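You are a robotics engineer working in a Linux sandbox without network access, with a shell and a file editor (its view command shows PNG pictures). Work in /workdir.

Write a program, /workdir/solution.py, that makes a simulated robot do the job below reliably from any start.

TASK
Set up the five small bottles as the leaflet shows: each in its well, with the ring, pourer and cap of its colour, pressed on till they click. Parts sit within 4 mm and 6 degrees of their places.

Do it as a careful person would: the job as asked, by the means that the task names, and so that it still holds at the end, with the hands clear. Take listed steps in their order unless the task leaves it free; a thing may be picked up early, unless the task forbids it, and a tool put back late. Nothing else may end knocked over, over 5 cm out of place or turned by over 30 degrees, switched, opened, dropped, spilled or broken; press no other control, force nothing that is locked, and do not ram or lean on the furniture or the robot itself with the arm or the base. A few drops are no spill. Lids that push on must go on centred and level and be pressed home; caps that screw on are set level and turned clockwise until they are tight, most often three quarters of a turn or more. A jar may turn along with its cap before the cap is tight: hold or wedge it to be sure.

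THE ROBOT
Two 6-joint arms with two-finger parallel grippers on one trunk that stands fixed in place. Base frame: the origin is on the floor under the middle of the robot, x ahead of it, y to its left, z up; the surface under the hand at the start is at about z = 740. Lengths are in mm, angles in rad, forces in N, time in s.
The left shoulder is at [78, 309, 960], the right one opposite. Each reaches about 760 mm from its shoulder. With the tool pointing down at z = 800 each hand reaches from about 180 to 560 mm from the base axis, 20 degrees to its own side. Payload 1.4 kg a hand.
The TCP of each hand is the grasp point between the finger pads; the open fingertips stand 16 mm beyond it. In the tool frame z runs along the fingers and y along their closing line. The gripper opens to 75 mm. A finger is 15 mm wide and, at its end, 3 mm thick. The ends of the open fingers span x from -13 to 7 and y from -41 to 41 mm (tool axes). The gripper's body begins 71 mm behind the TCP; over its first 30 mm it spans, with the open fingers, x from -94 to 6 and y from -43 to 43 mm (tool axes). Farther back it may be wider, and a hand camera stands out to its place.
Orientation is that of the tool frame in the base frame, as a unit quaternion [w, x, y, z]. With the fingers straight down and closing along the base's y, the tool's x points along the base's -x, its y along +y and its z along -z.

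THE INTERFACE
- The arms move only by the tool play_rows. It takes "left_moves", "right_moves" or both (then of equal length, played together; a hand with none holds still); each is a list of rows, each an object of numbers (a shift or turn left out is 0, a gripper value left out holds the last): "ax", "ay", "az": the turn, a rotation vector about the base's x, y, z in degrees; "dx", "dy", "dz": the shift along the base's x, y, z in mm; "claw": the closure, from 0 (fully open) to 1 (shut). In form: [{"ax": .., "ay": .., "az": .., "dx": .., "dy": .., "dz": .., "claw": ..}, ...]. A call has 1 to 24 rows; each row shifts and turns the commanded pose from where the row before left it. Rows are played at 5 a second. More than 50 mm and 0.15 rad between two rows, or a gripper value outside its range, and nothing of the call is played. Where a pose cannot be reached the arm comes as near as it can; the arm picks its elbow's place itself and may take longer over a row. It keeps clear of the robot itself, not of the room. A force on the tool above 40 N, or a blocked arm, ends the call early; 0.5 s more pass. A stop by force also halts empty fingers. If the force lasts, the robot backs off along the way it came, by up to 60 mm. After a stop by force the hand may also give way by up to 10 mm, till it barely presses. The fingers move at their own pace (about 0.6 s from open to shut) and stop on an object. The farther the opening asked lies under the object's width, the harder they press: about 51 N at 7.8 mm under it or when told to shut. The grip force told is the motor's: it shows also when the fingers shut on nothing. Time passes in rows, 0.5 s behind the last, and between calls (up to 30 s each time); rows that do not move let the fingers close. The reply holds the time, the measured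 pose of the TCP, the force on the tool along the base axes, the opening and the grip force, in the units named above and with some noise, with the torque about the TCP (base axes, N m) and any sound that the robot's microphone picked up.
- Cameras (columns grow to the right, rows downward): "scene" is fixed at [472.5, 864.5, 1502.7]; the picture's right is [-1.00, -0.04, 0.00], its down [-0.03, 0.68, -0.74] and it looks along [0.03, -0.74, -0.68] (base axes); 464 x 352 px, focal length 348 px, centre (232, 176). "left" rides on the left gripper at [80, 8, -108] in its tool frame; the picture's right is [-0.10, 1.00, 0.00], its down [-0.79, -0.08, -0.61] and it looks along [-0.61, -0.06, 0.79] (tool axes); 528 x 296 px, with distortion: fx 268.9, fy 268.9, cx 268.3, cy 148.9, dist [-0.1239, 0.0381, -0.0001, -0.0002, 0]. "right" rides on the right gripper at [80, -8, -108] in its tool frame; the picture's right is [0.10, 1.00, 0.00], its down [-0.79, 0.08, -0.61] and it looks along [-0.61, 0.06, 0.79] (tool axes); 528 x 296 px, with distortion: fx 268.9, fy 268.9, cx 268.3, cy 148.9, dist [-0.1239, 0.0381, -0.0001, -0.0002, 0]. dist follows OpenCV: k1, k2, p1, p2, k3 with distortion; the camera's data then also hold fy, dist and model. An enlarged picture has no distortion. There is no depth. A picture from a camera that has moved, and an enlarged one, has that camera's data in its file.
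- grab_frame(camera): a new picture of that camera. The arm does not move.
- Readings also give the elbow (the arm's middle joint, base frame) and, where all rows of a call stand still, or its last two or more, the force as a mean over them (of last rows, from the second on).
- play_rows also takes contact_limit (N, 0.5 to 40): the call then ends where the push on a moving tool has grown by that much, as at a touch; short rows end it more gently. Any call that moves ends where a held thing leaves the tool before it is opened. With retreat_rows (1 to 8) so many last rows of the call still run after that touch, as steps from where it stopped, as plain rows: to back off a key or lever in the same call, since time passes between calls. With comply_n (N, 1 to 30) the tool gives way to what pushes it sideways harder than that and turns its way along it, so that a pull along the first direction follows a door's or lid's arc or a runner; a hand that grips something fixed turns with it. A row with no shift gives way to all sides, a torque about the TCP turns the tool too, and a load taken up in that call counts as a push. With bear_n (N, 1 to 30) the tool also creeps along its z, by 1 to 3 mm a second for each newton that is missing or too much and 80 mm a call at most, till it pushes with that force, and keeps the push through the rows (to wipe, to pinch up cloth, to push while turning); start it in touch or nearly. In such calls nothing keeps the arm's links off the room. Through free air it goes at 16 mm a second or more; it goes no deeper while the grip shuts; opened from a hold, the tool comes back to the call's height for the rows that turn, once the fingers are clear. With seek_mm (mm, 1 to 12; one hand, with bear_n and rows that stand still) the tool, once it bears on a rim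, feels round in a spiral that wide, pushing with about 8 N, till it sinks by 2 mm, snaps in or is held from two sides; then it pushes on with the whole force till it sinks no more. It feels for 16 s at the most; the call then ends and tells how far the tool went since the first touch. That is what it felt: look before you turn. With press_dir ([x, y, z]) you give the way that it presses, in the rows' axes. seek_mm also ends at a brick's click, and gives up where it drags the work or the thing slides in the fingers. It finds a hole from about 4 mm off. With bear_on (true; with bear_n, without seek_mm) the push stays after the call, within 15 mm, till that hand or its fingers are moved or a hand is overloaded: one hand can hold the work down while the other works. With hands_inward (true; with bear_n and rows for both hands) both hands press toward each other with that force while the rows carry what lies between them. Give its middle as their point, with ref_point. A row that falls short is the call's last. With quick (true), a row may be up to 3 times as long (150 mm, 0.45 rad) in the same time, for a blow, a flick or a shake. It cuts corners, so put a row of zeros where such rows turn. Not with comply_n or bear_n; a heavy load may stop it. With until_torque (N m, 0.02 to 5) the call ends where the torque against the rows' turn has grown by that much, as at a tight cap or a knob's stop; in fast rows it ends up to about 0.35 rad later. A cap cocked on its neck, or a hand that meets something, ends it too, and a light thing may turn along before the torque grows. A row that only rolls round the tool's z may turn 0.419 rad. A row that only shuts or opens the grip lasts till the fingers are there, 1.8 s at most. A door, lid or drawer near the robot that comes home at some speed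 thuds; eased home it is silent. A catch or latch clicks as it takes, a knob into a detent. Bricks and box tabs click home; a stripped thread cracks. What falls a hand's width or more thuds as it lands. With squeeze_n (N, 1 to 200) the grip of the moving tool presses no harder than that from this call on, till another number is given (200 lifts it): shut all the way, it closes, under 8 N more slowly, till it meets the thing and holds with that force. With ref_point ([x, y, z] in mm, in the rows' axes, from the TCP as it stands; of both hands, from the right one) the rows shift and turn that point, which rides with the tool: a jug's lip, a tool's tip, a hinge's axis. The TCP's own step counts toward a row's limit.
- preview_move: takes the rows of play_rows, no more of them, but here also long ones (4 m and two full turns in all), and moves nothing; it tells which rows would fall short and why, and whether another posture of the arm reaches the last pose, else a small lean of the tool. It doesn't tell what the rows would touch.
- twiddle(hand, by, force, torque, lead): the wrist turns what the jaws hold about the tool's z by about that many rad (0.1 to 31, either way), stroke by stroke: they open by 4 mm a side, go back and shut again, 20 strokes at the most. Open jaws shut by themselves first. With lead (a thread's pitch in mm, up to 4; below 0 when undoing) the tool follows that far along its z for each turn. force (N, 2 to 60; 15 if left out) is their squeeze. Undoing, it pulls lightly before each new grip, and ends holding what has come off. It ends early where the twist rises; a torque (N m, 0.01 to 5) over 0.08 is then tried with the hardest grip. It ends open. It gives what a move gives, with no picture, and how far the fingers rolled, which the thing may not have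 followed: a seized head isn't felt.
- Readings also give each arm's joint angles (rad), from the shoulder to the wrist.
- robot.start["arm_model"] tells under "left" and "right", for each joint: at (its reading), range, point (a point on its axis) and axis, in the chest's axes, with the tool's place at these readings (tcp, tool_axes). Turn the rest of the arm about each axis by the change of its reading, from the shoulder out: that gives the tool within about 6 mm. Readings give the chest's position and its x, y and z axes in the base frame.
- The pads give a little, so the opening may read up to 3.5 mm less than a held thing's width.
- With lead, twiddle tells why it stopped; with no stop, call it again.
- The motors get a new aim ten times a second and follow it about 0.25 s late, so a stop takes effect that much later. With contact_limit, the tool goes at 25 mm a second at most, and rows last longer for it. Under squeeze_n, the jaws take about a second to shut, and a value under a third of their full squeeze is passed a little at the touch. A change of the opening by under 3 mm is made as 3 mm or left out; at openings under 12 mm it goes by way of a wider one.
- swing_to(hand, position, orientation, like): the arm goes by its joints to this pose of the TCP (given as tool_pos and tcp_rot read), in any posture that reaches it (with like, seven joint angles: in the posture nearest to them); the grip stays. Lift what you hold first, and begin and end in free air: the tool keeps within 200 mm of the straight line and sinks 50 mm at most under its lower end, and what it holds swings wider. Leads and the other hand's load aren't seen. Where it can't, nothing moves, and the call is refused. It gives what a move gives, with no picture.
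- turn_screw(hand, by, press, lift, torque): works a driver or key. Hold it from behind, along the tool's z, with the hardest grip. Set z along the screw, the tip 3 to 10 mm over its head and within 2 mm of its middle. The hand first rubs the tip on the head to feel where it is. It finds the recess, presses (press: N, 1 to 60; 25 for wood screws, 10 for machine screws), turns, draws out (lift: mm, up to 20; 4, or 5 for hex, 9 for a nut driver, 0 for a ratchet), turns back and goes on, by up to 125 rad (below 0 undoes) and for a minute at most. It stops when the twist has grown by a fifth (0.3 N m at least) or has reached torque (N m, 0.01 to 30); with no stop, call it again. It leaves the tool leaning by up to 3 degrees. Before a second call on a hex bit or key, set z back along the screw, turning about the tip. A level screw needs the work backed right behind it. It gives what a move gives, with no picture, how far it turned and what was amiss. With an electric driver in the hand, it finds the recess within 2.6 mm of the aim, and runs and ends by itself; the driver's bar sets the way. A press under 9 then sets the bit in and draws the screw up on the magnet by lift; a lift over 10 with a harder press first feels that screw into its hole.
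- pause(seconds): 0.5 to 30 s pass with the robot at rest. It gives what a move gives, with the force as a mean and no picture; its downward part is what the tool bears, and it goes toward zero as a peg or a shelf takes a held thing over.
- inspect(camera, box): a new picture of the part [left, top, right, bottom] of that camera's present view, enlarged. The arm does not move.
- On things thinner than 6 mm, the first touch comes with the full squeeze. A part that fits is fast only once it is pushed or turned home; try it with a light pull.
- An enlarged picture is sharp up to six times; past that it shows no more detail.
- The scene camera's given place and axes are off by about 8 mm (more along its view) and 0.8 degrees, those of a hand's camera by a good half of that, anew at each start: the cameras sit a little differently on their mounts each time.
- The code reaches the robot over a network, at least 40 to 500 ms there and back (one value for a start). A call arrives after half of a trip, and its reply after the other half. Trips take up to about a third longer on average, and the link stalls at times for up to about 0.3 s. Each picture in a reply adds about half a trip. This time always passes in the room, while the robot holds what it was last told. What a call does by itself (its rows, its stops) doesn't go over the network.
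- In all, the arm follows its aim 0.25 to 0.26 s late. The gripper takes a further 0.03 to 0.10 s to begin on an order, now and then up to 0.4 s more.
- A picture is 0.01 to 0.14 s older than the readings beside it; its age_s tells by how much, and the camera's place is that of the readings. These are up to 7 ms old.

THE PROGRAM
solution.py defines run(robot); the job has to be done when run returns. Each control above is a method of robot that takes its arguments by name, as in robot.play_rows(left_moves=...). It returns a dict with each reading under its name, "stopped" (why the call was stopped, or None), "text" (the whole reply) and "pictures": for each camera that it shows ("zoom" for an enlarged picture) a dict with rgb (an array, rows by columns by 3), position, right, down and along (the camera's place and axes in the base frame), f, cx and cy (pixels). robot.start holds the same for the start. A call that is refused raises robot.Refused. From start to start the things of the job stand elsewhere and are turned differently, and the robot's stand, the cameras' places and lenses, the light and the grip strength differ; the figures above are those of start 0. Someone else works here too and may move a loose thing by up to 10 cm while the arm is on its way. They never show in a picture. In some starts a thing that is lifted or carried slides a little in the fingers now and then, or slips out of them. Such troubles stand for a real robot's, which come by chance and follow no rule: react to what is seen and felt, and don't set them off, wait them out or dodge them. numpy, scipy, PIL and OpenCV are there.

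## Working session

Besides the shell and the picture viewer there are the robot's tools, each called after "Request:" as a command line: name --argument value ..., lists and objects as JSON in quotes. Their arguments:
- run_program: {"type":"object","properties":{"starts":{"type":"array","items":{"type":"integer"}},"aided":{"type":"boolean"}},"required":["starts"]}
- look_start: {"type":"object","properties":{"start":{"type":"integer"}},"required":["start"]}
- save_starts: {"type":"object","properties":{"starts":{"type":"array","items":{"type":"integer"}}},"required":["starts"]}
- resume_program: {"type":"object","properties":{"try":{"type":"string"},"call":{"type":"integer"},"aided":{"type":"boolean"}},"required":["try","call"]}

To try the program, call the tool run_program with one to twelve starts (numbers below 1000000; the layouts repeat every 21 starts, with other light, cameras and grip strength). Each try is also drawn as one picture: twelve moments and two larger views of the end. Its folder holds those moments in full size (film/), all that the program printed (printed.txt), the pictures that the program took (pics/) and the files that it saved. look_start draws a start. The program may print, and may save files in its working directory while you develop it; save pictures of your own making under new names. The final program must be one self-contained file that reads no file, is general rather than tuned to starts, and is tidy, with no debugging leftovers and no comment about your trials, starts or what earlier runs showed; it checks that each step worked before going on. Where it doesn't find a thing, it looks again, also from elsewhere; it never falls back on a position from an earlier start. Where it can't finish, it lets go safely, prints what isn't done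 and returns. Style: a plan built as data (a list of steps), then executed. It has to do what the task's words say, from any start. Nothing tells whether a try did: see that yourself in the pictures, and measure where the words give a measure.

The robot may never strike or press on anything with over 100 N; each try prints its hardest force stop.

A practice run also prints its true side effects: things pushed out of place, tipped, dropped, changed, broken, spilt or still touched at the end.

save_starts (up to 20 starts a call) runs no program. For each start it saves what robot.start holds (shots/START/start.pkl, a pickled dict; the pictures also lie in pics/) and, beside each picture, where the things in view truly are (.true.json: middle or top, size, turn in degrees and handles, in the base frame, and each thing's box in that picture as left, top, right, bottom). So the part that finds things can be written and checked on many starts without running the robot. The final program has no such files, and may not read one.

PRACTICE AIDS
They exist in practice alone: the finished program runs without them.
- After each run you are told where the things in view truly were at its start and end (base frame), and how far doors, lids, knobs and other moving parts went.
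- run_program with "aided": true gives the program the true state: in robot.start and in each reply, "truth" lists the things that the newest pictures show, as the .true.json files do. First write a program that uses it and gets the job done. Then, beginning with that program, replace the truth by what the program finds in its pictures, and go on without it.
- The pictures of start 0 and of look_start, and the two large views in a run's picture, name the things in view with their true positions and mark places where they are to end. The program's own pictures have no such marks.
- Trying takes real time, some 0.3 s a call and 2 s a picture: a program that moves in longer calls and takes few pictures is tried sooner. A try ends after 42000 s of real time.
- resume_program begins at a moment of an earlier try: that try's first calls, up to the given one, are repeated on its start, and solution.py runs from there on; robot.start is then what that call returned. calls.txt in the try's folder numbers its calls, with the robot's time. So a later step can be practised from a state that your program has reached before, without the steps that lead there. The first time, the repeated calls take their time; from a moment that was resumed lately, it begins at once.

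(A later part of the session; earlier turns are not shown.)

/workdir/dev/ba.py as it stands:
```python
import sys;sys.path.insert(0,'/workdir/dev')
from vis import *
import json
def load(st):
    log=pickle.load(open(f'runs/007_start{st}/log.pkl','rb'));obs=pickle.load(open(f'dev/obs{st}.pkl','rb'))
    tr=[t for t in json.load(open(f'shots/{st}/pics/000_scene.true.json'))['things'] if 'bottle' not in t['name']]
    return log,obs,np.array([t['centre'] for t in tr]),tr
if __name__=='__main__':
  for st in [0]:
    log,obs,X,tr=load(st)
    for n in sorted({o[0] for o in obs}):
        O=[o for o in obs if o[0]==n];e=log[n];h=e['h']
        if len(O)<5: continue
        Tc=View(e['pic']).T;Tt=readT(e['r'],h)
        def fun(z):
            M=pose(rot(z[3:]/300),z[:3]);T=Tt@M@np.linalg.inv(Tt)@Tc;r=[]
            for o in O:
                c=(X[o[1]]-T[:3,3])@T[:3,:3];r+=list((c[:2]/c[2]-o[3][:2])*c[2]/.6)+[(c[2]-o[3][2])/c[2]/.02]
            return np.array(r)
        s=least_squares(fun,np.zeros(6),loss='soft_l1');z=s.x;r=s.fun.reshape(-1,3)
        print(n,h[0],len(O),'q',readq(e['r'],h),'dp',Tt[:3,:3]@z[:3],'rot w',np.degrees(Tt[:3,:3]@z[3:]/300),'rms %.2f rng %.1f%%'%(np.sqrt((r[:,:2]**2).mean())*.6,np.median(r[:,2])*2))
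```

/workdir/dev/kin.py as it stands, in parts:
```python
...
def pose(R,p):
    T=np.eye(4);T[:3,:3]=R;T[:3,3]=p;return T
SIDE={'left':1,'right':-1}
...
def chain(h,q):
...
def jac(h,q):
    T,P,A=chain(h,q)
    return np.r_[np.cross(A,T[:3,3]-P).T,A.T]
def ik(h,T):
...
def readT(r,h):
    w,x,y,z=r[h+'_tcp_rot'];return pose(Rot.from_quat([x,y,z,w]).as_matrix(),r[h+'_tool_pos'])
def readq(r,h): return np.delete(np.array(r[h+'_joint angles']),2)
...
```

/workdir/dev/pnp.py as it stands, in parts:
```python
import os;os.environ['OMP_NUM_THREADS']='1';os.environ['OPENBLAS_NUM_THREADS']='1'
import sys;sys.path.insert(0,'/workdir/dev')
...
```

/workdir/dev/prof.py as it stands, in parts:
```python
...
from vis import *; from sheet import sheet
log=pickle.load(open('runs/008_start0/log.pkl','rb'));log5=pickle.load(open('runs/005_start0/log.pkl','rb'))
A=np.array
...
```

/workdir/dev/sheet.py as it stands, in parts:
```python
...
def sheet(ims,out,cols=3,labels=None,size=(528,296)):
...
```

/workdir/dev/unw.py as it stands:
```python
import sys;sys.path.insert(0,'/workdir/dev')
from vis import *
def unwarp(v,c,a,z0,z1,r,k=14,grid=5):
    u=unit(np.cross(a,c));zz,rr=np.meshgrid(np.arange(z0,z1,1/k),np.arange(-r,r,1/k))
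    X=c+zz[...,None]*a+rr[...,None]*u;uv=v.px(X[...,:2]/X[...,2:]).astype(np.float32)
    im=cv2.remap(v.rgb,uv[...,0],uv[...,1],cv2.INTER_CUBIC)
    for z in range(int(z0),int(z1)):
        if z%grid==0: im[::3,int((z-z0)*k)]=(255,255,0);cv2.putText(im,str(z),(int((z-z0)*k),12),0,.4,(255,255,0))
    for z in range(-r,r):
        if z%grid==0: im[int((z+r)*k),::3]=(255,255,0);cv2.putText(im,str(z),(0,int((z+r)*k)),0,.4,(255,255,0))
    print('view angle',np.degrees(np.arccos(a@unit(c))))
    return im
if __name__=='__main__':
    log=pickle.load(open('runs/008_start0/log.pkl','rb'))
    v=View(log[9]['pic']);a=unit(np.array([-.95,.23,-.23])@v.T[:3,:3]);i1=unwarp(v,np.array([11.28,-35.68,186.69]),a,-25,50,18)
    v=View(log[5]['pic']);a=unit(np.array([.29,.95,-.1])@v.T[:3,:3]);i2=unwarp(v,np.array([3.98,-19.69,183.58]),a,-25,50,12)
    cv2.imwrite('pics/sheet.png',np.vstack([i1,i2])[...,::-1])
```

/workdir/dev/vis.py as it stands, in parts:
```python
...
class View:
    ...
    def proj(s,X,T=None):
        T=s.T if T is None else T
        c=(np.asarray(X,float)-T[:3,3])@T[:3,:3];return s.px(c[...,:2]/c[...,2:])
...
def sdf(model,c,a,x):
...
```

```bash
cd /workdir; cat > dev/ba2.py <<'EOF'
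import os;os.environ['OMP_NUM_THREADS']='1';os.environ['OPENBLAS_NUM_THREADS']='1'
import sys;sys.path.insert(0,'/workdir/dev')
from ba import *
def grav(h,q):
    T,P,A=chain(h,q);com=[(P[1]+P[2])/2,(P[2]+P[3])/2,(P[3]+P[4])/2,(T@[-44,0,-150,1])[:3],(T@[-44,0,-100,1])[:3]];m=[1.47,.98,.46,.4,.7]
    return np.array([sum(np.cross(com[k]-P[i],[0,0,-9.81e-3*m[k]])@A[i] for k in range(max(i-1,0),5)) for i in range(6)])
def run(st,h,use,verbose=False):
    log,obs,X,tr=load(st);O=[o for o in obs if log[o[0]]['h']==h];ns=sorted({o[0] for o in O});D={}
    for n in ns:
        e=log[n];q=readq(e['r'],h);Tt=readT(e['r'],h);Tc=View(e['pic']).T
        qc=ik(h,e['cmd']);D[n]=(q,fk(h,q),Tc,grav(h,q),qc-q)
    M=np.mean([np.linalg.inv(D[n][1])@D[n][2] for n in ns],0);U,_,V=np.linalg.svd(M[:3,:3]);M[:3,:3]=U@V
    sig=dict(off=[3]*6,mp=[4]*3,mr=[.5]*3,g=[0,.5,.5,2,2,0],bl=[0,0,0,1,1,0],fr=[1]*6,rng=[2]*3,base=[5,5,5],baser=[1,1,1],tool=[3,3,3],f=[1],link=[3]*4)
    names=[k for k in sig if k in use];S=np.concatenate([sig[k] for k in names]).astype(float)
    def unpack(z):
        z=z*S;p={k:np.zeros(len(v)) for k,v in sig.items()};i=0
        for k in names: p[k]=z[i:i+len(sig[k])];i+=len(sig[k])
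        return p
    def fun(zz):
        z=zz[:len(S)];dX=zz[len(S):].reshape(-1,3);p=unpack(z);Ts={}
        for n in ns:
            q,Tt,Tc,g,dq=D[n]
            qq=q+np.radians(p['off']+p['g']*g+p['bl']*np.tanh(g/.1)+p['fr']*np.tanh(dq/.003))
            Ts[n]=pose(rot(np.radians(p['baser'])),p['base'])@pose(np.eye(3),[-60,-300*SIDE[h],-919])@fk(h,qq)@pose(rot(np.radians(p['tool'])),[0,0,0])@np.linalg.inv(Tt)@Tc@pose(rot(np.radians(p['mr'])),p['mp'])
            Ts[n][:3,3]+=[60,300*SIDE[h],919]
        r=[]
        for o in O:
            T=Ts[o[0]];c=(X[o[1]]+dX[o[1]]*.4-T[:3,3])@T[:3,:3]
            r+=list((c[:2]/c[2]-o[3][:2]*(1+p['f']/100))*c[2]/.6)+[((c[2]-o[3][2])/c[2]*100-p['rng'][['ring','cap','pourer'].index(o[2])])/2]
        return np.r_[r,zz]
    s=least_squares(fun,np.zeros(len(S)+X.size),loss='soft_l1',max_nfev=15);r=s.fun[:3*len(O)].reshape(-1,3);p=unpack(s.x[:len(S)])
    print(st,h,len(O),'cost %.0f'%s.cost,'med %.2f rms %.2f'%(np.median(np.abs(r[:,:2]))*.6,np.sqrt((r[:,:2]**2).mean())*.6),'rngsd %.1f'%(r[:,2].std()*2),' '.join(f'{k}{p[k]}' for k in names) if verbose else use)
if __name__=='__main__':
  for st,h in [(0,'left'),(1,'right')]:
    for use in ['mp mr rng tool','off mp mr rng','off mp mr rng g','off mp mr rng g bl','off mp mr rng g bl fr','off mp mr rng g base baser f']:
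        run(st,h,use.split(),True)
EOF
time python3 dev/ba2.py
```

```text
0 left 87 cost 1482 med 2.24 rms 5.87 rngsd 1.7 mp[-8.65  4.3  -8.37] mr[-0.08 -0.16 -0.04] rng[-5.47 -1.51 -3.18] tool[-1.17  0.18 -0.12]
0 left 87 cost 274 med 0.61 rms 1.48 rngsd 1.7 off[ 0.76  0.28 -0.25 -1.99  1.43  1.1 ] mp[ -2.92  -0.14 -15.26] mr[-0.28 -0.2   0.06] rng[-3.07  0.23 -1.21]
0 left 87 cost 220 med 0.61 rms 1.17 rngsd 1.7 off[ 0.62 -1.51  3.87 -2.73  1.31  0.98] mp[ -2.63  -0.58 -12.83] mr[-0.19 -0.23 -0.01] g[ 0.    0.09 -0.52  0.7   0.69 -0.  ] rng[-3.25 -0.09 -1.26]
0 left 87 cost 220 med 0.62 rms 1.17 rngsd 1.7 off[ 0.61 -1.57  3.76 -2.74  1.31  0.98] mp[ -2.74  -0.56 -12.85] mr[-0.19 -0.21 -0.  ] g[ 0.    0.09 -0.49  0.65  0.92  0.  ] bl[-0.   -0.    0.    0.02 -0.05  0.  ] rng[-3.25 -0.07 -1.23]
0 left 87 cost 213 med 0.66 rms 1.24 rngsd 1.7 off[ 0.56 -2.15  3.64 -2.87  1.25  1.05] mp[ -2.59   0.65 -13.56] mr[-0.12 -0.2  -0.06] g[-0.    0.11 -0.35  0.36  0.03 -0.  ] bl[0.   0.   0.   0.03 0.17 0.  ] fr[-0.12 -0.02 -0.05 -0.06 -0.05  0.03] rng[-3.08  0.24 -0.98]
0 left 87 cost 163 med 0.52 rms 1.11 rngsd 1.7 off[ 0.29 -0.55  1.6  -3.18  1.31  0.83] mp[-2.22 -2.82 -9.37] mr[-0.06 -0.22 -0.11] g[-0.    0.06 -0.12  0.57  1.22  0.  ] rng[-2.5   0.17 -0.9 ] base[-8.38 -1.48  2.17] baser[-0.24 -0.8  -0.03] f[0.04]
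1 right 102 cost 1377 med 3.16 rms 5.92 rngsd 1.4 mp[ 1.01 -9.13  0.21] mr[ 0.07 -0.07 -0.05] rng[-3.76 -1.12  0.25] tool[-1.53 -2.01  2.77]
1 right 102 cost 307 med 0.85 rms 1.49 rngsd 1.3 off[-1.18  0.6   0.31 -0.67 -2.59  2.59] mp[ 2.81 -2.04 -0.33] mr[-0.34 -0.06  0.  ] rng[-3.7  -1.48 -0.84]
1 right 102 cost 323 med 0.97 rms 1.64 rngsd 1.3 off[-1.2  -0.6   0.29 -0.62 -2.57  2.6 ] mp[ 2.31 -3.71  2.43] mr[-0.38  0.02  0.03] g[-0.    0.05  0.11  0.05  0.78 -0.  ] rng[-3.68 -1.53 -0.83]
1 right 102 cost 307 med 0.90 rms 1.62 rngsd 1.3 off[-1.17 -0.44  0.04 -0.64 -2.56  2.59] mp[ 1.86 -3.52  2.1 ] mr[-0.38  0.06  0.07] g[ 0.    0.05  0.14  0.04  1.95 -0.  ] bl[-0.    0.    0.   -0.04 -0.25  0.  ] rng[-3.71 -1.57 -0.79]
1 right 102 cost 234 med 0.62 rms 1.37 rngsd 1.4 off[-1.15 -0.55  0.88 -1.08 -2.57  2.57] mp[ 1.65 -2.89  2.4 ] mr[-0.34  0.06  0.07] g[-0.    0.06  0.03  0.19  0.24 -0.  ] bl[0.   0.   0.   0.08 0.1  0.  ] fr[-0.14 -0.03 -0.01 -0.01 -0.03 -0.1 ] rng[-3.15 -1.48 -0.49]
1 right 102 cost 232 med 0.65 rms 1.27 rngsd 1.4 off[-0.9  -0.21  1.21 -1.09 -2.57  2.65] mp[ 2.85 -7.04  7.33] mr[-0.42 -0.03  0.01] g[ 0.    0.04 -0.03  0.41  1.45  0.  ] rng[-3.86 -1.69 -1.16] base[-2.2  -2.44  5.05] baser[-0.31 -0.86 -0.1 ] f[0.49]
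real	0m29.452s
user	0m29.073s
sys	0m0.528s
```

```bash
cd /workdir; python3 - <<'EOF'
s=open('dev/ba2.py').read()
s=s.replace("s=least_squares(fun,np.zeros(len(S)+X.size),loss='soft_l1',max_nfev=15);","s=irls(fun,len(S)+X.size,3*len(O));")
s=s.replace("def run(","""def irls(fun,n,m):
    z=np.zeros(n)
    for it in range(3):
        r0=fun(z);J=np.stack([(fun(z+np.eye(n)[i]*1e-3)-r0)/1e-3 for i in range(n)],1);d=np.zeros(n);w=np.ones(len(r0))
        for k in range(30):
            d=-np.linalg.solve(J.T@(J*w[:,None]),J.T@(w*r0));r=r0+J@d;w[:m]=1/(1+(r[:m]/1.5)**2)
        z+=d
    class S: pass
    S.x=z;S.fun=fun(z);S.cost=(2.25*np.log1p((S.fun[:m]/1.5)**2)).sum()/2+(S.fun[m:]**2).sum()/2
    return S
def run(""")
s=s.replace("[(0,'left'),(1,'right')]","[(0,'left'),(0,'right'),(1,'left'),(1,'right'),(5,'left'),(5,'right')]")
s=s.replace("['mp mr rng tool','off mp mr rng','off mp mr rng g','off mp mr rng g bl','off mp mr rng g bl fr','off mp mr rng g base baser f']","['off mp mr rng g','off mp mr rng g bl fr','off mp mr rng g base baser','off mp mr rng g fr base baser tool f']")
open('dev/ba2.py','w').write(s)
EOF
time python3 dev/ba2.py | sed 's/  */ /g'
```

```text
0 left 87 cost 213 med 0.63 rms 1.50 rngsd 1.7 off[ 0.58 -2.39 4.01 -2.82 1.24 0.91] mp[ -1.43 -1.53 -12.23] mr[-0.28 -0.22 -0.1 ] g[ 0. 0.11 -0.42 0.58 1.12 0. ] rng[-3.11 0.06 -0.94]
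0 left 87 cost 193 med 0.49 rms 1.35 rngsd 1.7 off[ 0.59 -2.05 3.54 -2.75 1.28 1.07] mp[ -2.41 0.3 -13.47] mr[-0.17 -0.2 -0.07] g[ 0. 0.1 -0.36 0.42 -0.33 0. ] bl[0. 0. 0. 0.04 0.31 0. ] fr[-0.12 -0.01 -0.06 -0.05 -0.03 0.01] rng[-2.95 0.28 -0.96]
0 left 87 cost 137 med 0.48 rms 1.09 rngsd 1.7 off[ 0.25 -0.45 2.51 -3.22 1.32 0.81] mp[ -2.26 -3.12 -10.01] mr[-0.09 -0.21 -0.07] g[ 0. 0.05 -0.29 0.72 1.19 0. ] rng[-2.62 0.38 -1.01] base[-7.98 -2.14 3.1 ] baser[-0.21 -0.69 -0.03]
0 left 87 cost 93 med 0.29 rms 0.77 rngsd 1.7 off[ 0.17 -0.33 0.61 -2.82 1.32 0.77] mp[ -2.73 -1.47 -10.94] mr[ 0.08 -0.11 -0.06] g[ 0. 0.05 -0.01 0.35 1.11 0. ] fr[-0.14 -0.01 -0.02 -0.04 -0.05 -0.04] rng[-2.42 0.62 -0.93] base[-8.87 -2.76 1.29] baser[-0.21 -0.76 -0.02] tool[ 0.13 -0.04 0.01] f[-0.12]
0 right 109 cost 243 med 0.70 rms 1.39 rngsd 1.4 off[ 0.24 -1.8 4.81 -3.54 -0.76 -4.25] mp[-0.46 4.06 -9.8 ] mr[-0.1 -0.19 -0.19] g[ 0. 0.08 -0.53 0.74 0.19 0. ] rng[-1.44 0.6 -0.99]
0 right 109 cost 180 med 0.47 rms 1.02 rngsd 1.4 off[ 0.22 -1.55 3.88 -3.23 -0.83 -4.11] mp[-0.49 2.82 -9.88] mr[-0.21 -0.17 -0.27] g[ 0. 0.08 -0.43 0.68 0.1 0. ] bl[ 0. 0. 0. -0.03 0.07 0. ] fr[-0.14 -0.02 0.01 -0. -0.09 0. ] rng[-1.51 0.5 -1.01]
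0 right 109 cost 175 med 0.52 rms 1.11 rngsd 1.5 off[-0.28 -0.43 1.98 -3.17 -0.72 -4.55] mp[-3.23 2.71 -7.47] mr[-0.06 -0. 0.07] g[ 0. 0.06 -0.21 0.52 0.21 0. ] rng[-1.41 0.61 -0.56] base[-10.01 3.65 0.01] baser[ 0. -0.79 -0.03]
0 right 109 cost 107 med 0.34 rms 0.67 rngsd 1.5 off[-0.27 -0.64 2.04 -3.34 -0.75 -3.08] mp[-3.57 1.41 -6.26] mr[ 0. -0.14 0.01] g[ 0. 0.06 -0.2 0.63 0.75 0. ] fr[-0.13 -0.03 -0. -0.01 -0.09 -0.05] rng[-1.46 0.58 -0.65] base[-10.24 2.68 2.16] baser[-0.05 -0.61 -0.03] tool[-0.1 -0.15 -1.48] f[0.05]
1 left 88 cost 152 med 0.58 rms 1.11 rngsd 1.4 off[ 0.03 -0.99 2.41 -1.12 -0.02 -0.08] mp[-0.17 0.07 -5.28] mr[ 0.08 -0.21 -0.08] g[ 0. 0.05 -0.35 0.59 0.49 0. ] rng[-2.49 -0.15 -0.4 ]
1 left 88 cost 90 med 0.32 rms 0.72 rngsd 1.4 off[ 0.03 -0.93 1.74 -1.24 -0. -0.11] mp[-0.04 -0.37 -5.48] mr[-0.04 -0.21 -0.13] g[ 0. 0.07 -0.21 0.31 -0.28 0. ] bl[0. 0. 0. 0.04 0.13 0. ] fr[-0.18 -0.05 -0.04 -0.04 -0.05 -0.02] rng[-2.62 -0.43 -0.54]
1 left 88 cost 127 med 0.52 rms 0.94 rngsd 1.4 off[-0.01 -0.44 1.41 -1.65 -0.06 -0.04] mp[-0.56 -0.83 -3.41] mr[ 0.19 -0.17 -0.01] g[ 0. 0.06 -0.07 0.48 1.42 0. ] rng[-2.4 -0.1 -0.57] base[-2.36 -0.23 0.21] baser[-0.05 -1.12 0. ]
1 left 88 cost 66 med 0.25 rms 0.54 rngsd 1.4 off[ 0.04 -0.05 0.52 -1.66 -0.04 0.08] mp[-0.75 -0.94 -2.31] mr[ 0.06 -0.06 0.07] g[0. 0.05 0.04 0.32 1. 0. ] fr[-0.17 -0.02 -0.02 -0.03 -0.07 -0.04] rng[-2.57 -0.41 -0.68] base[-4.11 0.55 1.36] baser[-0.05 -0.95 -0. ] tool[0.14 0.14 0.1 ] f[0.16]
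1 right 102 cost 248 med 0.74 rms 1.63 rngsd 1.3 off[-1.19 -0.65 0.86 -0.73 -2.59 2.68] mp[ 2.74 -4.14 2.72] mr[-0.42 -0.04 0.01] g[0. 0.05 0.02 0.17 0.81 0. ] rng[-3.74 -1.63 -1.23]
1 right 102 cost 162 med 0.43 rms 1.07 rngsd 1.3 off[-1.18 -0.72 1.1 -0.92 -2.62 2.62] mp[ 2.17 -3.37 3.38] mr[-0.32 0. 0.03] g[ 0. 0.07 -0.03 0.33 0.37 0. ] bl[0. 0. 0. 0.08 0.11 0. ] fr[-0.15 -0.04 -0.02 -0.02 -0.03 -0.11] rng[-3.76 -1.71 -1.32]
1 right 102 cost 199 med 0.64 rms 1.33 rngsd 1.4 off[-0.94 -0.44 1.39 -1. -2.63 2.64] mp[ 2.75 -6.26 4.37] mr[-0.37 -0.03 0.02] g[ 0. 0.04 -0.04 0.37 1.46 0. ] rng[-3.42 -1.25 -0.62] base[-1.27 -1.67 3.88] baser[-0.33 -0.81 -0.1 ]
1 right 102 cost 98 med 0.28 rms 0.80 rngsd 1.3 off[-0.82 -0.08 0.63 -0.88 -2.63 1.92] mp[ 2.56 -3.57 4.34] mr[0.09 0.06 0.01] g[ 0. 0.05 -0.02 0.4 0.97 0. ] fr[-0.15 -0.05 -0.02 -0.02 -0.04 -0.09] rng[-3.42 -1.32 -0.69] base[-1.72 -4.27 1.3 ] baser[-0.26 -0.69 -0.09] tool[ 0. -0.36 0.83] f[-0.03]
5 left 106 cost 182 med 0.49 rms 1.21 rngsd 1.7 off[-0.18 -0.68 1.29 -1.07 -0.39 -0.51] mp[4.81 0.57 5.22] mr[-0.07 0.21 0.08] g[ 0. 0.06 -0.1 0.1 -0.64 0. ] rng[-2.76 -1.52 -1.86]
5 left 106 cost 141 med 0.33 rms 1.01 rngsd 1.7 off[-0.18 -0.65 -0.58 -0.8 -0.39 -0.53] mp[ 4.44 -0.7 5.86] mr[-0.18 0.23 0.11] g[ 0. 0.06 0.18 -0.23 -1.48 0. ] bl[0. 0. 0. 0.21 0.24 0. ] fr[-0.19 0.03 -0.04 -0.07 -0.11 -0.14] rng[-2.79 -1.52 -1.96]
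5 left 106 cost 121 med 0.30 rms 0.93 rngsd 1.7 off[-0.23 0.24 1.65 -1.37 -0.49 -0.6 ] mp[ 5.46 -0.51 8.52] mr[ 0.12 0.15 -0.1 ] g[ 0. 0.05 -0.16 0.57 0.81 0. ] rng[-2.69 -1.64 -2.08] base[-2.51 -0.39 0.37] baser[ 0.1 -1.34 0.03]
5 left 106 cost 93 med 0.21 rms 0.74 rngsd 1.7 off[-0.13 0.52 0.92 -1.17 -0.53 -1.15] mp[ 4.54 -1.55 8.46] mr[0.11 0.18 0. ] g[ 0. 0.05 -0.09 0.51 0.93 0. ] fr[-0.19 -0.02 -0.01 -0.01 -0.11 -0.08] rng[-2.68 -1.54 -1.99] base[-2.86 0.73 0.48] baser[ 0.05 -1.41 0.01] tool[ 0.02 -0.14 -0.65] f[-0.09]
5 right 105 cost 261 med 0.69 rms 1.83 rngsd 1.3 off[-0.46 1.88 -4.13 1.08 -0.69 0.03] mp[ 5.71 -1.69 2.29] mr[-0.43 -0.04 -0.25] g[ 0. -0.02 0.45 -0.44 -0.31 0. ] rng[-5.02 -1.95 -1.85]
5 right 105 cost 200 med 0.49 rms 1.24 rngsd 1.3 off[-0.34 0.96 -2.88 0.17 -0.69 0.12] mp[ 5.12 -0.78 3.98] mr[-0.37 -0. -0.22] g[ 0. 0.02 0.44 -0.36 -0.12 0. ] bl[ 0. 0. 0. 0.1 -0.09 0. ] fr[-0.17 0. 0.01 0.01 -0.07 -0.18] rng[-5.08 -2.32 -2.45]
5 right 105 cost 187 med 0.46 rms 1.41 rngsd 1.3 off[-0.22 0.9 -3.87 1.15 -0.76 0.1 ] mp[3.99 0.35 4.81] mr[-0.17 0.02 -0.18] g[ 0. 0.03 0.59 -0.53 0.86 0. ] rng[-5.13 -2.44 -2.52] base[ 1.93 1.51 -6.86] baser[ 0.19 -1.28 -0.02]
5 right 105 cost 96 med 0.30 rms 0.70 rngsd 1.3 off[-0.1 0.82 -2.16 0.47 -0.9 0.72] mp[ 3.01 -0.23 5.76] mr[-0.03 0.14 -0.06] g[ 0. 0.04 0.34 -0.04 1. 0. ] fr[-0.18 -0.03 -0.01 -0.03 -0.04 -0.05] rng[-4.72 -2.14 -2.29] base[ 0.79 -1.08 -5.05] baser[ 0.24 -1.46 -0.01] tool[ 0.17 0.01 -0.59] f[-0.46]
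real	0m19.192s
user	0m18.265s
sys	0m1.261s
```

```bash
cd /workdir
cat > dev/fr.py <<'EOF'
import sys;sys.path.insert(0,'/workdir/dev')
from ba2 import *
for st in [0,1,5]:
    log=pickle.load(open(f'runs/007_start{st}/log.pkl','rb'))
    for h in SIDE:
        es=[e for e in log if e['tag']=='cal' and e['h']==h]
        Q=np.array([readq(e['r'],h) for e in es]);C=np.array([ik(h,e['cmd']) for e in es]);G=np.array([grav(h,q) for q in Q])
        tau=np.array([jac(h,q).T@np.r_[np.array(e['r'][h+'_mean force'])/1000,e['r'][h+'_torque']] for q,e in zip(Q,es)])
        S=np.sign(np.diff(C,axis=0));D=np.degrees(C-Q)[1:];big=np.abs(np.diff(C,axis=0))>.03
        print(st,h)
        for j in range(6):
            k=big[:,j];A=np.c_[S[k,j],np.ones(k.sum()),G[1:][k,j],S[k,j]*np.abs(G[1:][k,j])];x=np.linalg.lstsq(A,D[k,j],rcond=1e-3)[0]
            kk=np.polyfit(np.radians(D[:,j]),tau[1:,j],1)
            print('  j',j+1,'fr,const,g,fr*g',x,'res %.2f'%(D[k,j]-A@x).std(),'K',kk,'res %.2f'%(tau[1:,j]-np.polyval(kk,np.radians(D[:,j]))).std(),'g %.1f..%.1f'%(G[:,j].min(),G[:,j].max()))
EOF
python3 dev/fr.py | head -28
```

```text
0 left
  j 1 fr,const,g,fr*g [0.23 0.09 0.   0.  ] res 0.17 K [-25.44   0.02] res 0.13 g 0.0..0.0
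  j 2 fr,const,g,fr*g [ 0.42  0.3  -0.05  0.04] res 0.23 K [ 8.01 -0.05] res 0.18 g 2.0..11.2
  j 3 fr,const,g,fr*g [-0.49  0.3  -0.07  0.2 ] res 0.27 K [-37.24  -0.06] res 0.26 g 5.0..6.0
  j 4 fr,const,g,fr*g [ 0.66 -0.05  0.1   0.07] res 0.20 K [10.51  0.01] res 0.29 g -0.0..1.0
  j 5 fr,const,g,fr*g [ 0.43 -0.05  0.51  0.94] res 0.14 K [2.75 0.01] res 0.06 g -0.3..0.3
  j 6 fr,const,g,fr*g [0.38 0.07 0.   0.  ] res 0.18 K [-3.37 -0.  ] res 0.05 g -0.0..0.0
0 right
  j 1 fr,const,g,fr*g [ 0.25 -0.03  0.    0.  ] res 0.15 K [-13.55   0.  ] res 0.14 g 0.0..0.0
  j 2 fr,const,g,fr*g [ 0.19 -0.31  0.03  0.06] res 0.24 K [14.13  0.09] res 0.19 g 2.3..11.1
  j 3 fr,const,g,fr*g [ 0.31  1.22 -0.22  0.04] res 0.32 K [-47.1   0.1] res 0.38 g 5.0..6.1
  j 4 fr,const,g,fr*g [ 0.61  0.02 -0.04 -0.  ] res 0.27 K [13.67  0.08] res 0.42 g -0.1..1.0
  j 5 fr,const,g,fr*g [ 0.67 -0.07 -0.27 -0.07] res 0.18 K [-1.69 -0.02] res 0.05 g -0.2..0.3
  j 6 fr,const,g,fr*g [ 0.52  0.03 -0.   -0.  ] res 0.21 K [-2.96  0.01] res 0.06 g -0.0..0.0
1 left
  j 1 fr,const,g,fr*g [ 0.25 -0.04  0.    0.  ] res 0.16 K [-21.88  -0.01] res 0.13 g 0.0..0.0
  j 2 fr,const,g,fr*g [-0.   -0.11 -0.01  0.1 ] res 0.17 K [14.13  0.04] res 0.17 g 1.0..11.1
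  j 3 fr,const,g,fr*g [ 0.93  0.61 -0.13 -0.07] res 0.26 K [-46.28  -0.02] res 0.31 g 5.0..6.0
  j 4 fr,const,g,fr*g [ 0.27  0.19 -0.17  0.31] res 0.20 K [16.48  0.07] res 0.36 g -0.0..1.0
  j 5 fr,const,g,fr*g [ 0.44 -0.04 -0.77 -0.68] res 0.17 K [ 1.32 -0.  ] res 0.07 g -0.3..0.3
  j 6 fr,const,g,fr*g [ 0.36 -0.07  0.   -0.  ] res 0.18 K [-4.33  0.  ] res 0.06 g -0.0..0.0
1 right
  j 1 fr,const,g,fr*g [ 0.24 -0.06  0.    0.  ] res 0.18 K [-11.44  -0.04] res 0.17 g 0.0..0.0
  j 2 fr,const,g,fr*g [ 0.06  0.06 -0.04  0.09] res 0.22 K [18.72  0.1 ] res 0.17 g 1.9..11.1
  j 3 fr,const,g,fr*g [ 1.39  1.41 -0.27 -0.15] res 0.42 K [-41.27   0.  ] res 0.42 g 5.0..6.0
  j 4 fr,const,g,fr*g [ 0.49 -0.05  0.17  0.25] res 0.30 K [18.04  0.07] res 0.40 g -0.1..1.0
  j 5 fr,const,g,fr*g [ 0.51  0.04 -0.64 -0.67] res 0.13 K [-0.77  0.01] res 0.06 g -0.2..0.3
  j 6 fr,const,g,fr*g [ 0.49 -0.05 -0.    0.  ] res 0.21 K [-2.5  -0.02] res 0.06 g -0.0..0.0
```

```bash
cd /workdir; cat > dev/cal0.py <<'EOF'
import sys;sys.path.insert(0,'/workdir/dev')
from ba2 import *
CAL={'left':dict(off=[0.17,-0.33,0.61,-2.82,1.32,0.77],mp=[-2.73,-1.47,-10.94],mr=[0.08,-0.11,-0.06],g=[0,0.05,-0.01,0.35,1.11,0],fr=[-0.14,-0.01,-0.02,-0.04,-0.05,-0.04],base=[-8.87,-2.76,1.29],baser=[-0.21,-0.76,-0.02],tool=[0.13,-0.04,0.01]),
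'right':dict(off=[-0.27,-0.64,2.04,-3.34,-0.75,-3.08],mp=[-3.57,1.41,-6.26],mr=[0,-0.14,0.01],g=[0,0.06,-0.2,0.63,0.75,0],fr=[-0.13,-0.03,0,-0.01,-0.09,-0.05],base=[-10.24,2.68,2.16],baser=[-0.05,-0.61,-0.03],tool=[-0.1,-0.15,-1.48])}
def true_tool(h,q,dq=np.zeros(6)):
    p={k:np.array(v,float) for k,v in CAL[h].items()}
    qq=q+np.radians(p['off']+p['g']*grav(h,q)+p['fr']*np.tanh(dq/.003));b=np.array([60,300*SIDE[h],919])
    return pose(np.eye(3),b)@pose(rot(np.radians(p['baser'])),p['base'])@pose(np.eye(3),-b)@fk(h,qq)@pose(rot(np.radians(p['tool'])),[0,0,0])
def true_cam(e):
    h=e['h'];q=readq(e['r'],h);p=CAL[h]
    return true_tool(h,q,ik(h,e['cmd'])-q)@np.linalg.inv(fk(h,q))@View(e['pic']).T@pose(rot(np.radians(p['mr'])),p['mp'])
def ortho(e,z,o,yaw,w,hh,k=3):
    v=View(e['pic']);T=true_cam(e);a,b=np.meshgrid(np.arange(-w,w,1/k),np.arange(-hh,hh,1/k))
    X=np.stack([o[0]+a*np.cos(yaw)+b*np.sin(yaw),o[1]+a*np.sin(yaw)-b*np.cos(yaw),0*a+z],-1);uv=v.proj(X,T).astype(np.float32)
    im=cv2.remap(v.rgb,uv[...,0],uv[...,1],cv2.INTER_CUBIC)
    for t in range(-w,w):
        if t%20==0: im[::4,(t+w)*k]=(255,255,0);cv2.putText(im,str(t),((t+w)*k,12),0,.4,(255,255,0))
    for t in range(-hh,hh):
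        if t%20==0: im[(t+hh)*k,::4]=(255,255,0);cv2.putText(im,str(-t),(0,(t+hh)*k),0,.4,(255,255,0))
    return im
if __name__=='__main__':
    log=pickle.load(open('runs/008_start0/log.pkl','rb'));l5=pickle.load(open('runs/005_start0/log.pkl','rb'))
    ims=[ortho(e,z,(545,75),np.radians(-107),230,70) for e,z in [(log[20],770),(log[21],770),(l5[-2],770)]]
    ims.append(ortho(log[13],765,(345,-165),np.radians(-107),230,50))
    cv2.imwrite('pics/sheet.png',np.vstack(ims)[...,::-1])
EOF
python3 dev/cal0.py
```

```text
Traceback (most recent call last):
  File "/workdir/dev/cal0.py", line 23, in <module>
    ims=[ortho(e,z,(545,75),np.radians(-107),230,70) for e,z in [(log[20],770),(log[21],770),(l5[-2],770)]]
         ~~~~~^^^^^^^^^^^^^^^^^^^^^^^^^^^^^^^^^^^^^^
  File "/workdir/dev/cal0.py", line 13, in ortho
    v=View(e['pic']);T=true_cam(e);a,b=np.meshgrid(np.arange(-w,w,1/k),np.arange(-hh,hh,1/k))
                       ~~~~~~~~^^^
  File "/workdir/dev/cal0.py", line 11, in true_cam
    return true_tool(h,q,ik(h,e['cmd'])-q)@np.linalg.inv(fk(h,q))@View(e['pic']).T@pose(rot(np.radians(p['mr'])),p['mp'])
                         ~~~~~~~~~~~~~~^~
TypeError: unsupported operand type(s) for -: 'NoneType' and 'float'
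```

View /workdir/pics/sheet.png

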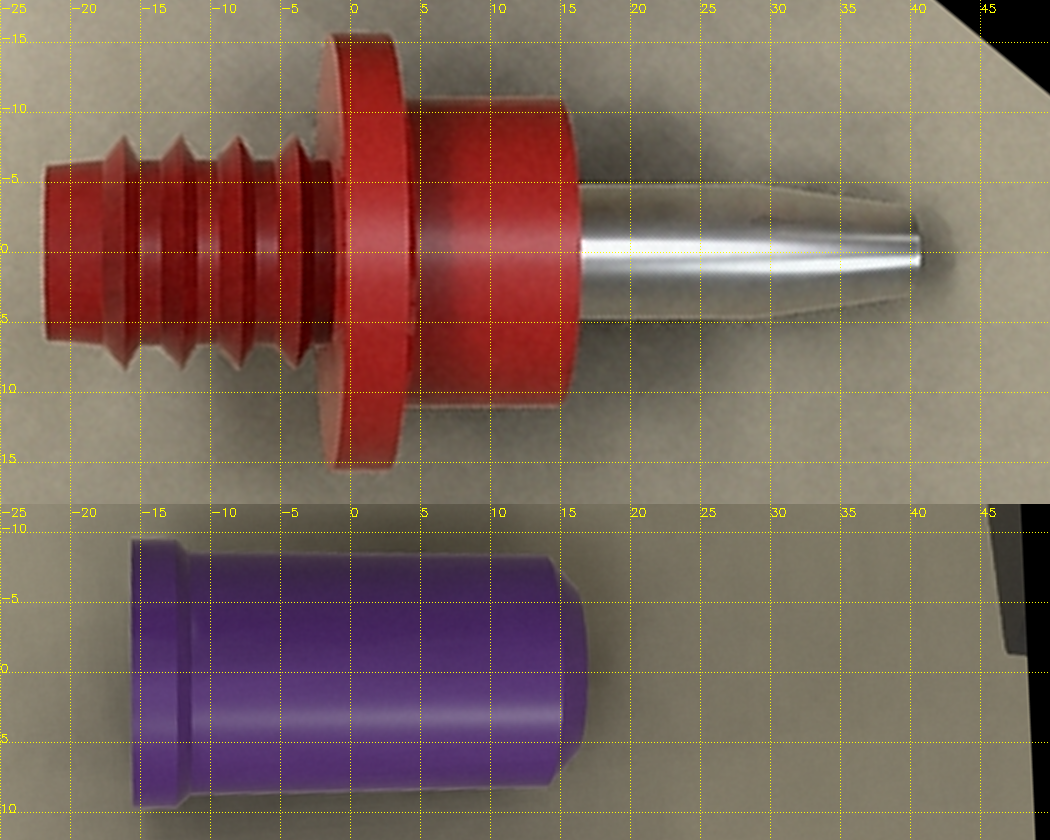

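```bash
cd /workdir; cat > dev/rk.py <<'EOF'
import sys;sys.path.insert(0,'/workdir/dev')
from cal0 import *
log=[e for e in pickle.load(open('runs/007_start0/log.pkl','rb')) if e['tag']=='cal']
def best(pts,n):
    sc=[]
    for i,e in enumerate(log):
        v=View(e['pic']);T=true_cam(e);c=(pts-T[:3,3])@T[:3,:3]
        if (c[:,2]<50).any() or np.abs(c[:,:2]/c[:,2:]).max()>1.2: continue
        u=v.proj(pts,T);g=(u[:,0]>5)&(u[:,0]<523)&(u[:,1]>5)&((u[:,1]<125)|((u[:,1]<200)&(np.abs(u[:,0]-275)>130)))
        sc.append((-g.sum()+c[:,2].mean()/300,i))
    return [log[i] for _,i in sorted(sc)[:n]]
t=np.linspace(-1,1,9)[:,None];d=np.array([np.cos(np.radians(-107)),np.sin(np.radians(-107)),0])
es=best(np.array([545,75,770])+t*d*180,4)
for e in es: print(true_cam(e)[:3,3])
ims=[ortho(e,770,(545,75),np.radians(-107),230,60) for e in es]
es=best(np.array([345,-165,770])+t*d*130,3)
for e in es: print(true_cam(e)[:3,3])
ims+=[ortho(e,765,(345,-165),np.radians(-107),230,36) for e in es]
cv2.imwrite('pics/sheet.png',np.vstack(ims)[...,::-1])
EOF
python3 dev/rk.py
```

```text
[ 327.86  -73.47 1023.94]
[260.32 338.05 982.78]
[163.92   5.73 991.82]
[ 269.21  208.73 1096.56]
[ 285.99 -510.   1024.95]
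[ 269.21  208.73 1096.56]
[309.56 401.57 983.76]
```

View /workdir/pics/sheet.png

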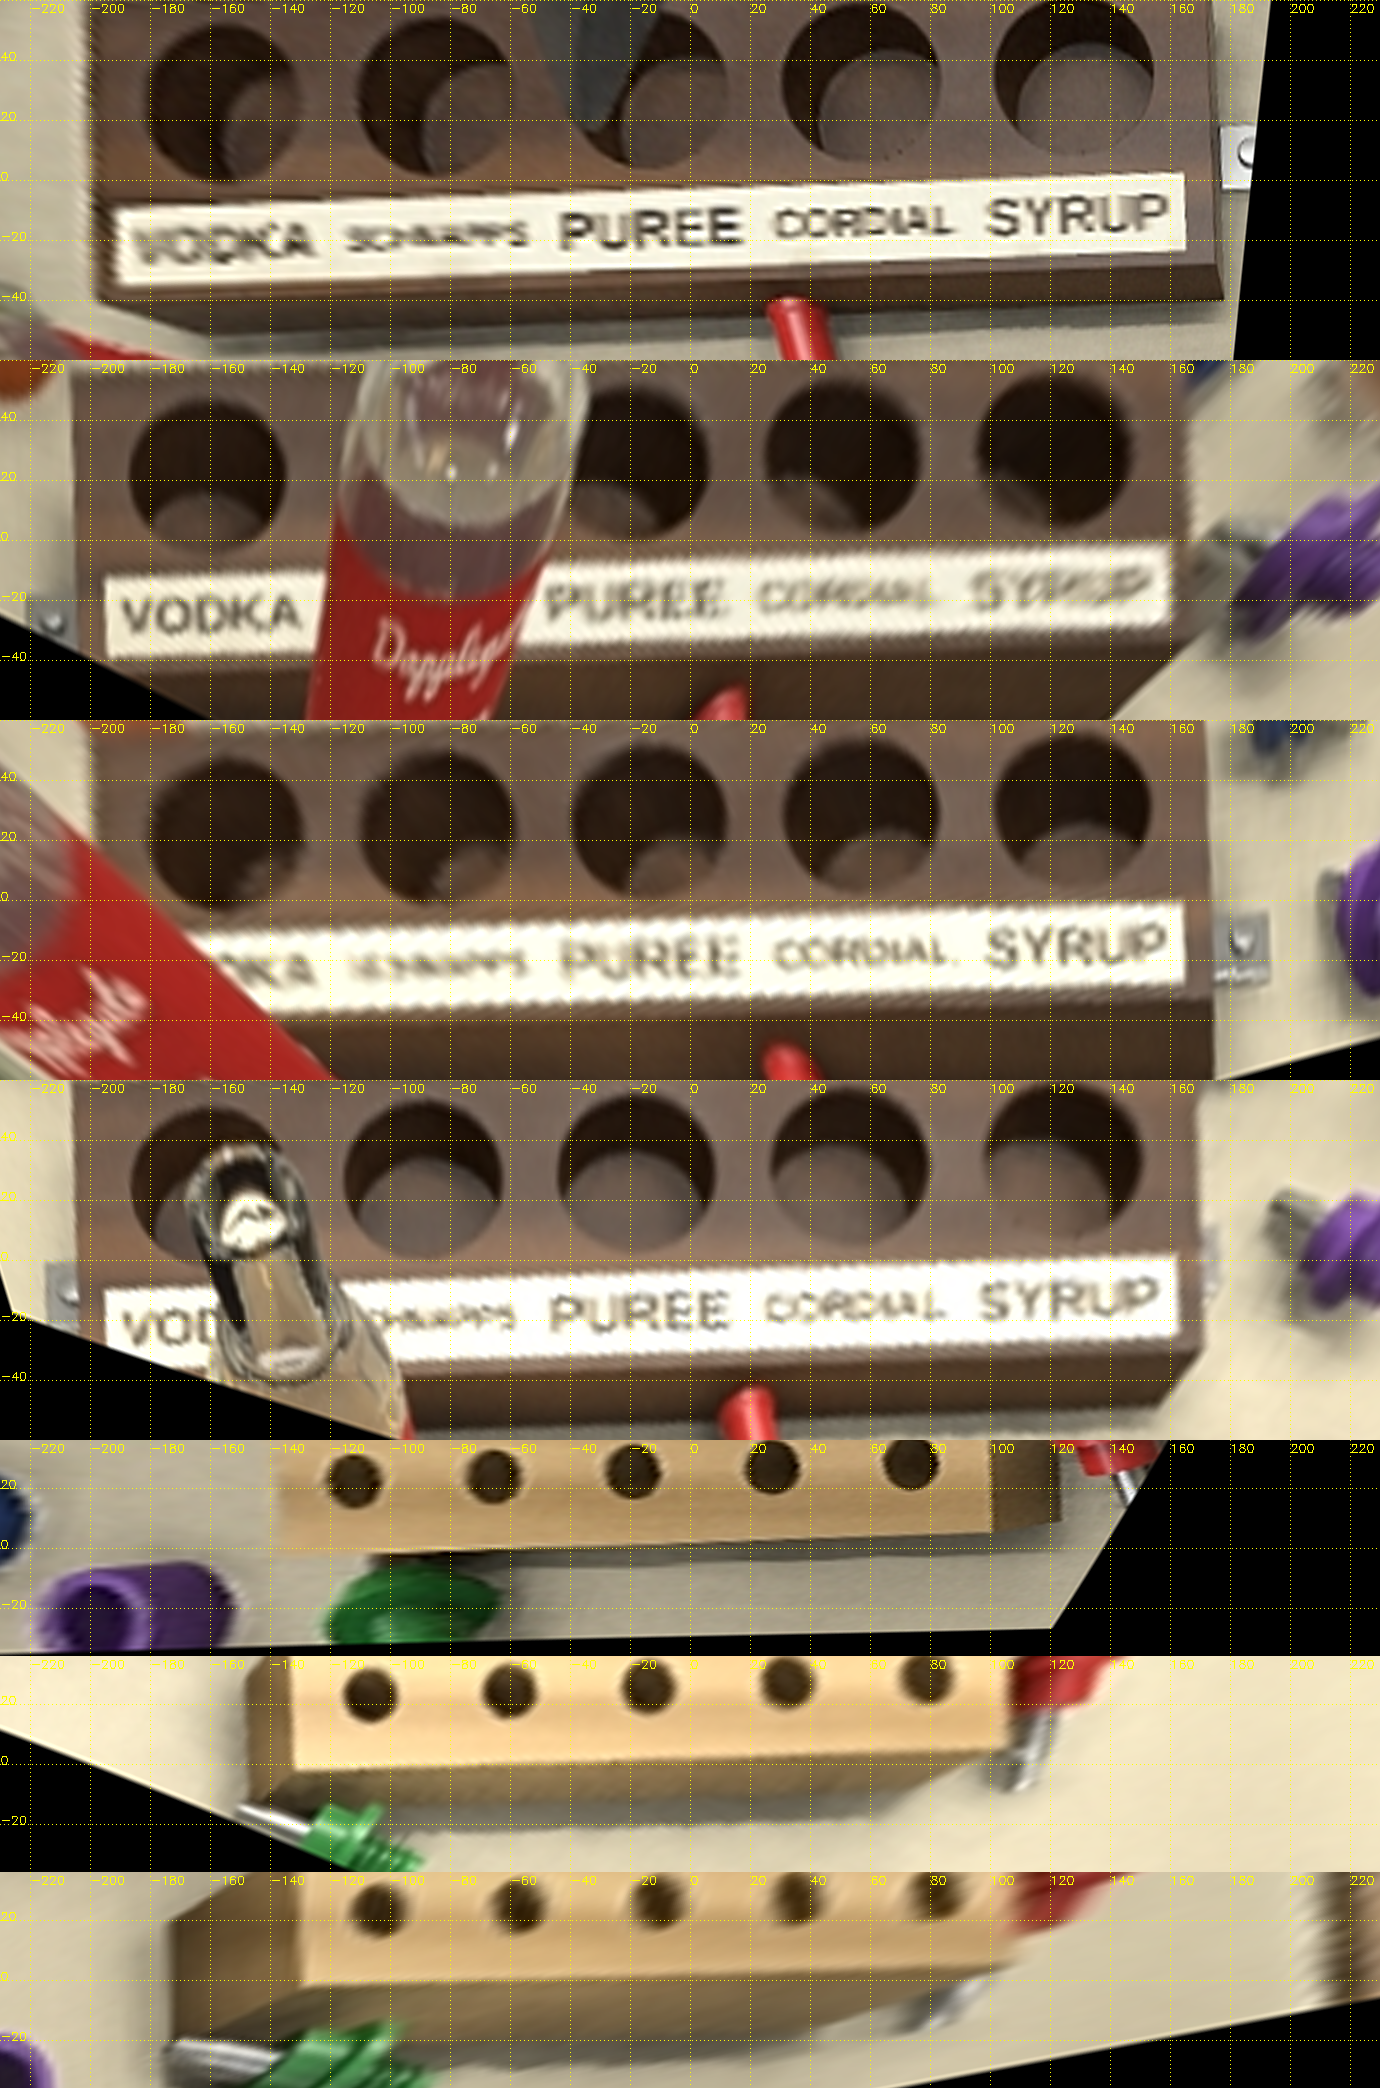

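```bash
cd /workdir; cat > dev/rk2.py <<'EOF'
import sys;sys.path.insert(0,'/workdir/dev')
from cal0 import *
from unw import unwarp
log=[e for e in pickle.load(open('runs/007_start0/log.pkl','rb')) if e['tag']=='cal']
V=[(View(e['pic']),true_cam(e)) for e in log]
def model(p):
    x,y,yaw,z,hl,hw,off,pitch,R,dx,zs=p;P=[];N=[]
    for t in np.linspace(-.95,.95,20):
        for s in(1,-1): P.append([t*hl,s*hw,zs]);N.append([0,s,0])
    for t in np.linspace(-.6,.6,5):
        for s in(1,-1): P.append([s*hl,t*hw,zs]);N.append([s,0,0])
    for k in range(-2,3):
        for t in np.linspace(0,2*np.pi,16,endpoint=False): P.append([dx+k*pitch+R*np.cos(t),off+R*np.sin(t),0]);N.append([-np.cos(t),-np.sin(t),0])
    M=Rz(yaw/100);return np.array(P)@M.T+[x,y,z],np.array(N,float)@M.T
d=np.radians(-107);p=np.array([545-15*np.cos(d)+16*np.sin(d),75-15*np.sin(d)-16*np.cos(d),np.radians(-105.3)*100,766,180,13.5,45,72,26.5,0,0.3]);p0=p.copy()
for it,rng in enumerate([5,4,3,2,2]):
    P,N=model(p);M=[]
    for v,T in V:
        c=(P-T[:3,3])@T[:3,:3];k=np.flatnonzero((c[:,2]>100)&(np.abs(c[:,:2]/c[:,2:]).max(1)<1.2)&(c[:,2]<520))
        if not len(k): continue
        u=v.proj(P[k],T);t=v.proj(P[k]+np.cross(N[k],[0,0,1]),T)-u;n=np.c_[t[:,1],-t[:,0]]/np.linalg.norm(t,axis=1)[:,None];n*=np.sign(((v.proj(P[k]+N[k],T)-u)*n).sum(1))[:,None]
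        s=np.arange(-rng,rng+.1,.25);S=(u[:,None]+n[:,None]*s[:,None]).astype(np.float32);g=cv2.remap(v.img.mean(2),S[...,0],S[...,1],cv2.INTER_LINEAR)
        dg=g[:,:-4]-g[:,4:];j=dg.argmax(1);good=(dg.max(1)>np.where(k<50,30,12))&(j>0)&(j<dg.shape[1]-1)&(u[:,0]>8)&(u[:,0]<520)&(u[:,1]>8)&((u[:,1]<115)|((u[:,1]<200)&(np.abs(u[:,0]-275)>150)))
        M.append((v,T,k[good],(u+n*s[j+2,None])[good],n[good]))
    def fun(p):
        P,_=model(p);return np.concatenate([((v.proj(P[k],T)-u)*n).sum(1) for v,T,k,u,n in M if len(k)]+[(p-p0)*.1])
    s=least_squares(fun,p,loss='soft_l1',f_scale=.5);p=s.x;print(p,len(s.fun),np.median(np.abs(s.fun)))
P=np.array([[p[9]+k*p[7],p[6],0] for k in range(-2,3)])@Rz(p[2]/100).T+[p[0],p[1],p[3]];print(P)
ims=[];cand=[]
for X in ([478,210,740],[584,357,740],[551,459,740],[493,-267,740],[563,-225,740]):
    for i,(v,T) in enumerate(V):
        c=(np.array([X,np.add(X,[0,0,154])])-T[:3,3])@T[:3,:3]
        if (c[:,2]<80).any() or np.abs(c[:,:2]/c[:,2:]).max()>1.2: continue
        u=v.proj(np.array([X,np.add(X,[0,0,154])]),T)
        if ((u[:,0]>15)&(u[:,0]<513)&(u[:,1]>10)&((u[:,1]<125)|((u[:,1]<280)&(np.abs(u[:,0]-275)>170)))).all(): cand.append((-np.linalg.norm(u[0]-u[1])+(T[2,3]-900)*.3,i,X))
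for _,i,X in sorted(cand)[:3]:
    v,T=V[i];ims.append(unwarp(v,(X-T[:3,3])@T[:3,:3],T[2,:3],-10,170,30,k=7,grid=10))
cv2.imwrite('pics/sheet.png',np.vstack(ims)[...,::-1])
EOF
python3 dev/rk2.py
```

```text
[ 535.84   94.62 -183.38  764.75  180.3    13.31   45.56   72.11   28.53    0.26    1.79] 2772 0.4808037947446613
[ 535.85   94.64 -183.35  765.01  180.31   13.32   46.3    72.05   27.97    0.21    1.54] 2742 0.47398376087078975
[ 535.84   94.62 -183.31  765.46  180.27   13.32   47.62   72.01   27.05    0.16    1.08] 2674 0.27602281886046487
[ 535.89   94.67 -183.31  765.9   180.35   13.31   47.8    71.98   26.75    0.23    0.59] 2662 0.2512505700417961
[ 535.87   94.7  -183.32  765.91  180.38   13.31   47.83   71.97   26.74    0.26    0.63] 2689 0.2517100197715878
[[619.33 221.06 765.91]
 [600.66 151.55 765.91]
 [582.    82.05 765.91]
 [563.33  12.54 765.91]
 [544.66 -56.96 765.91]]
view angle 123.90668458655917
view angle 138.24691255994958
view angle 120.50623734656341
```

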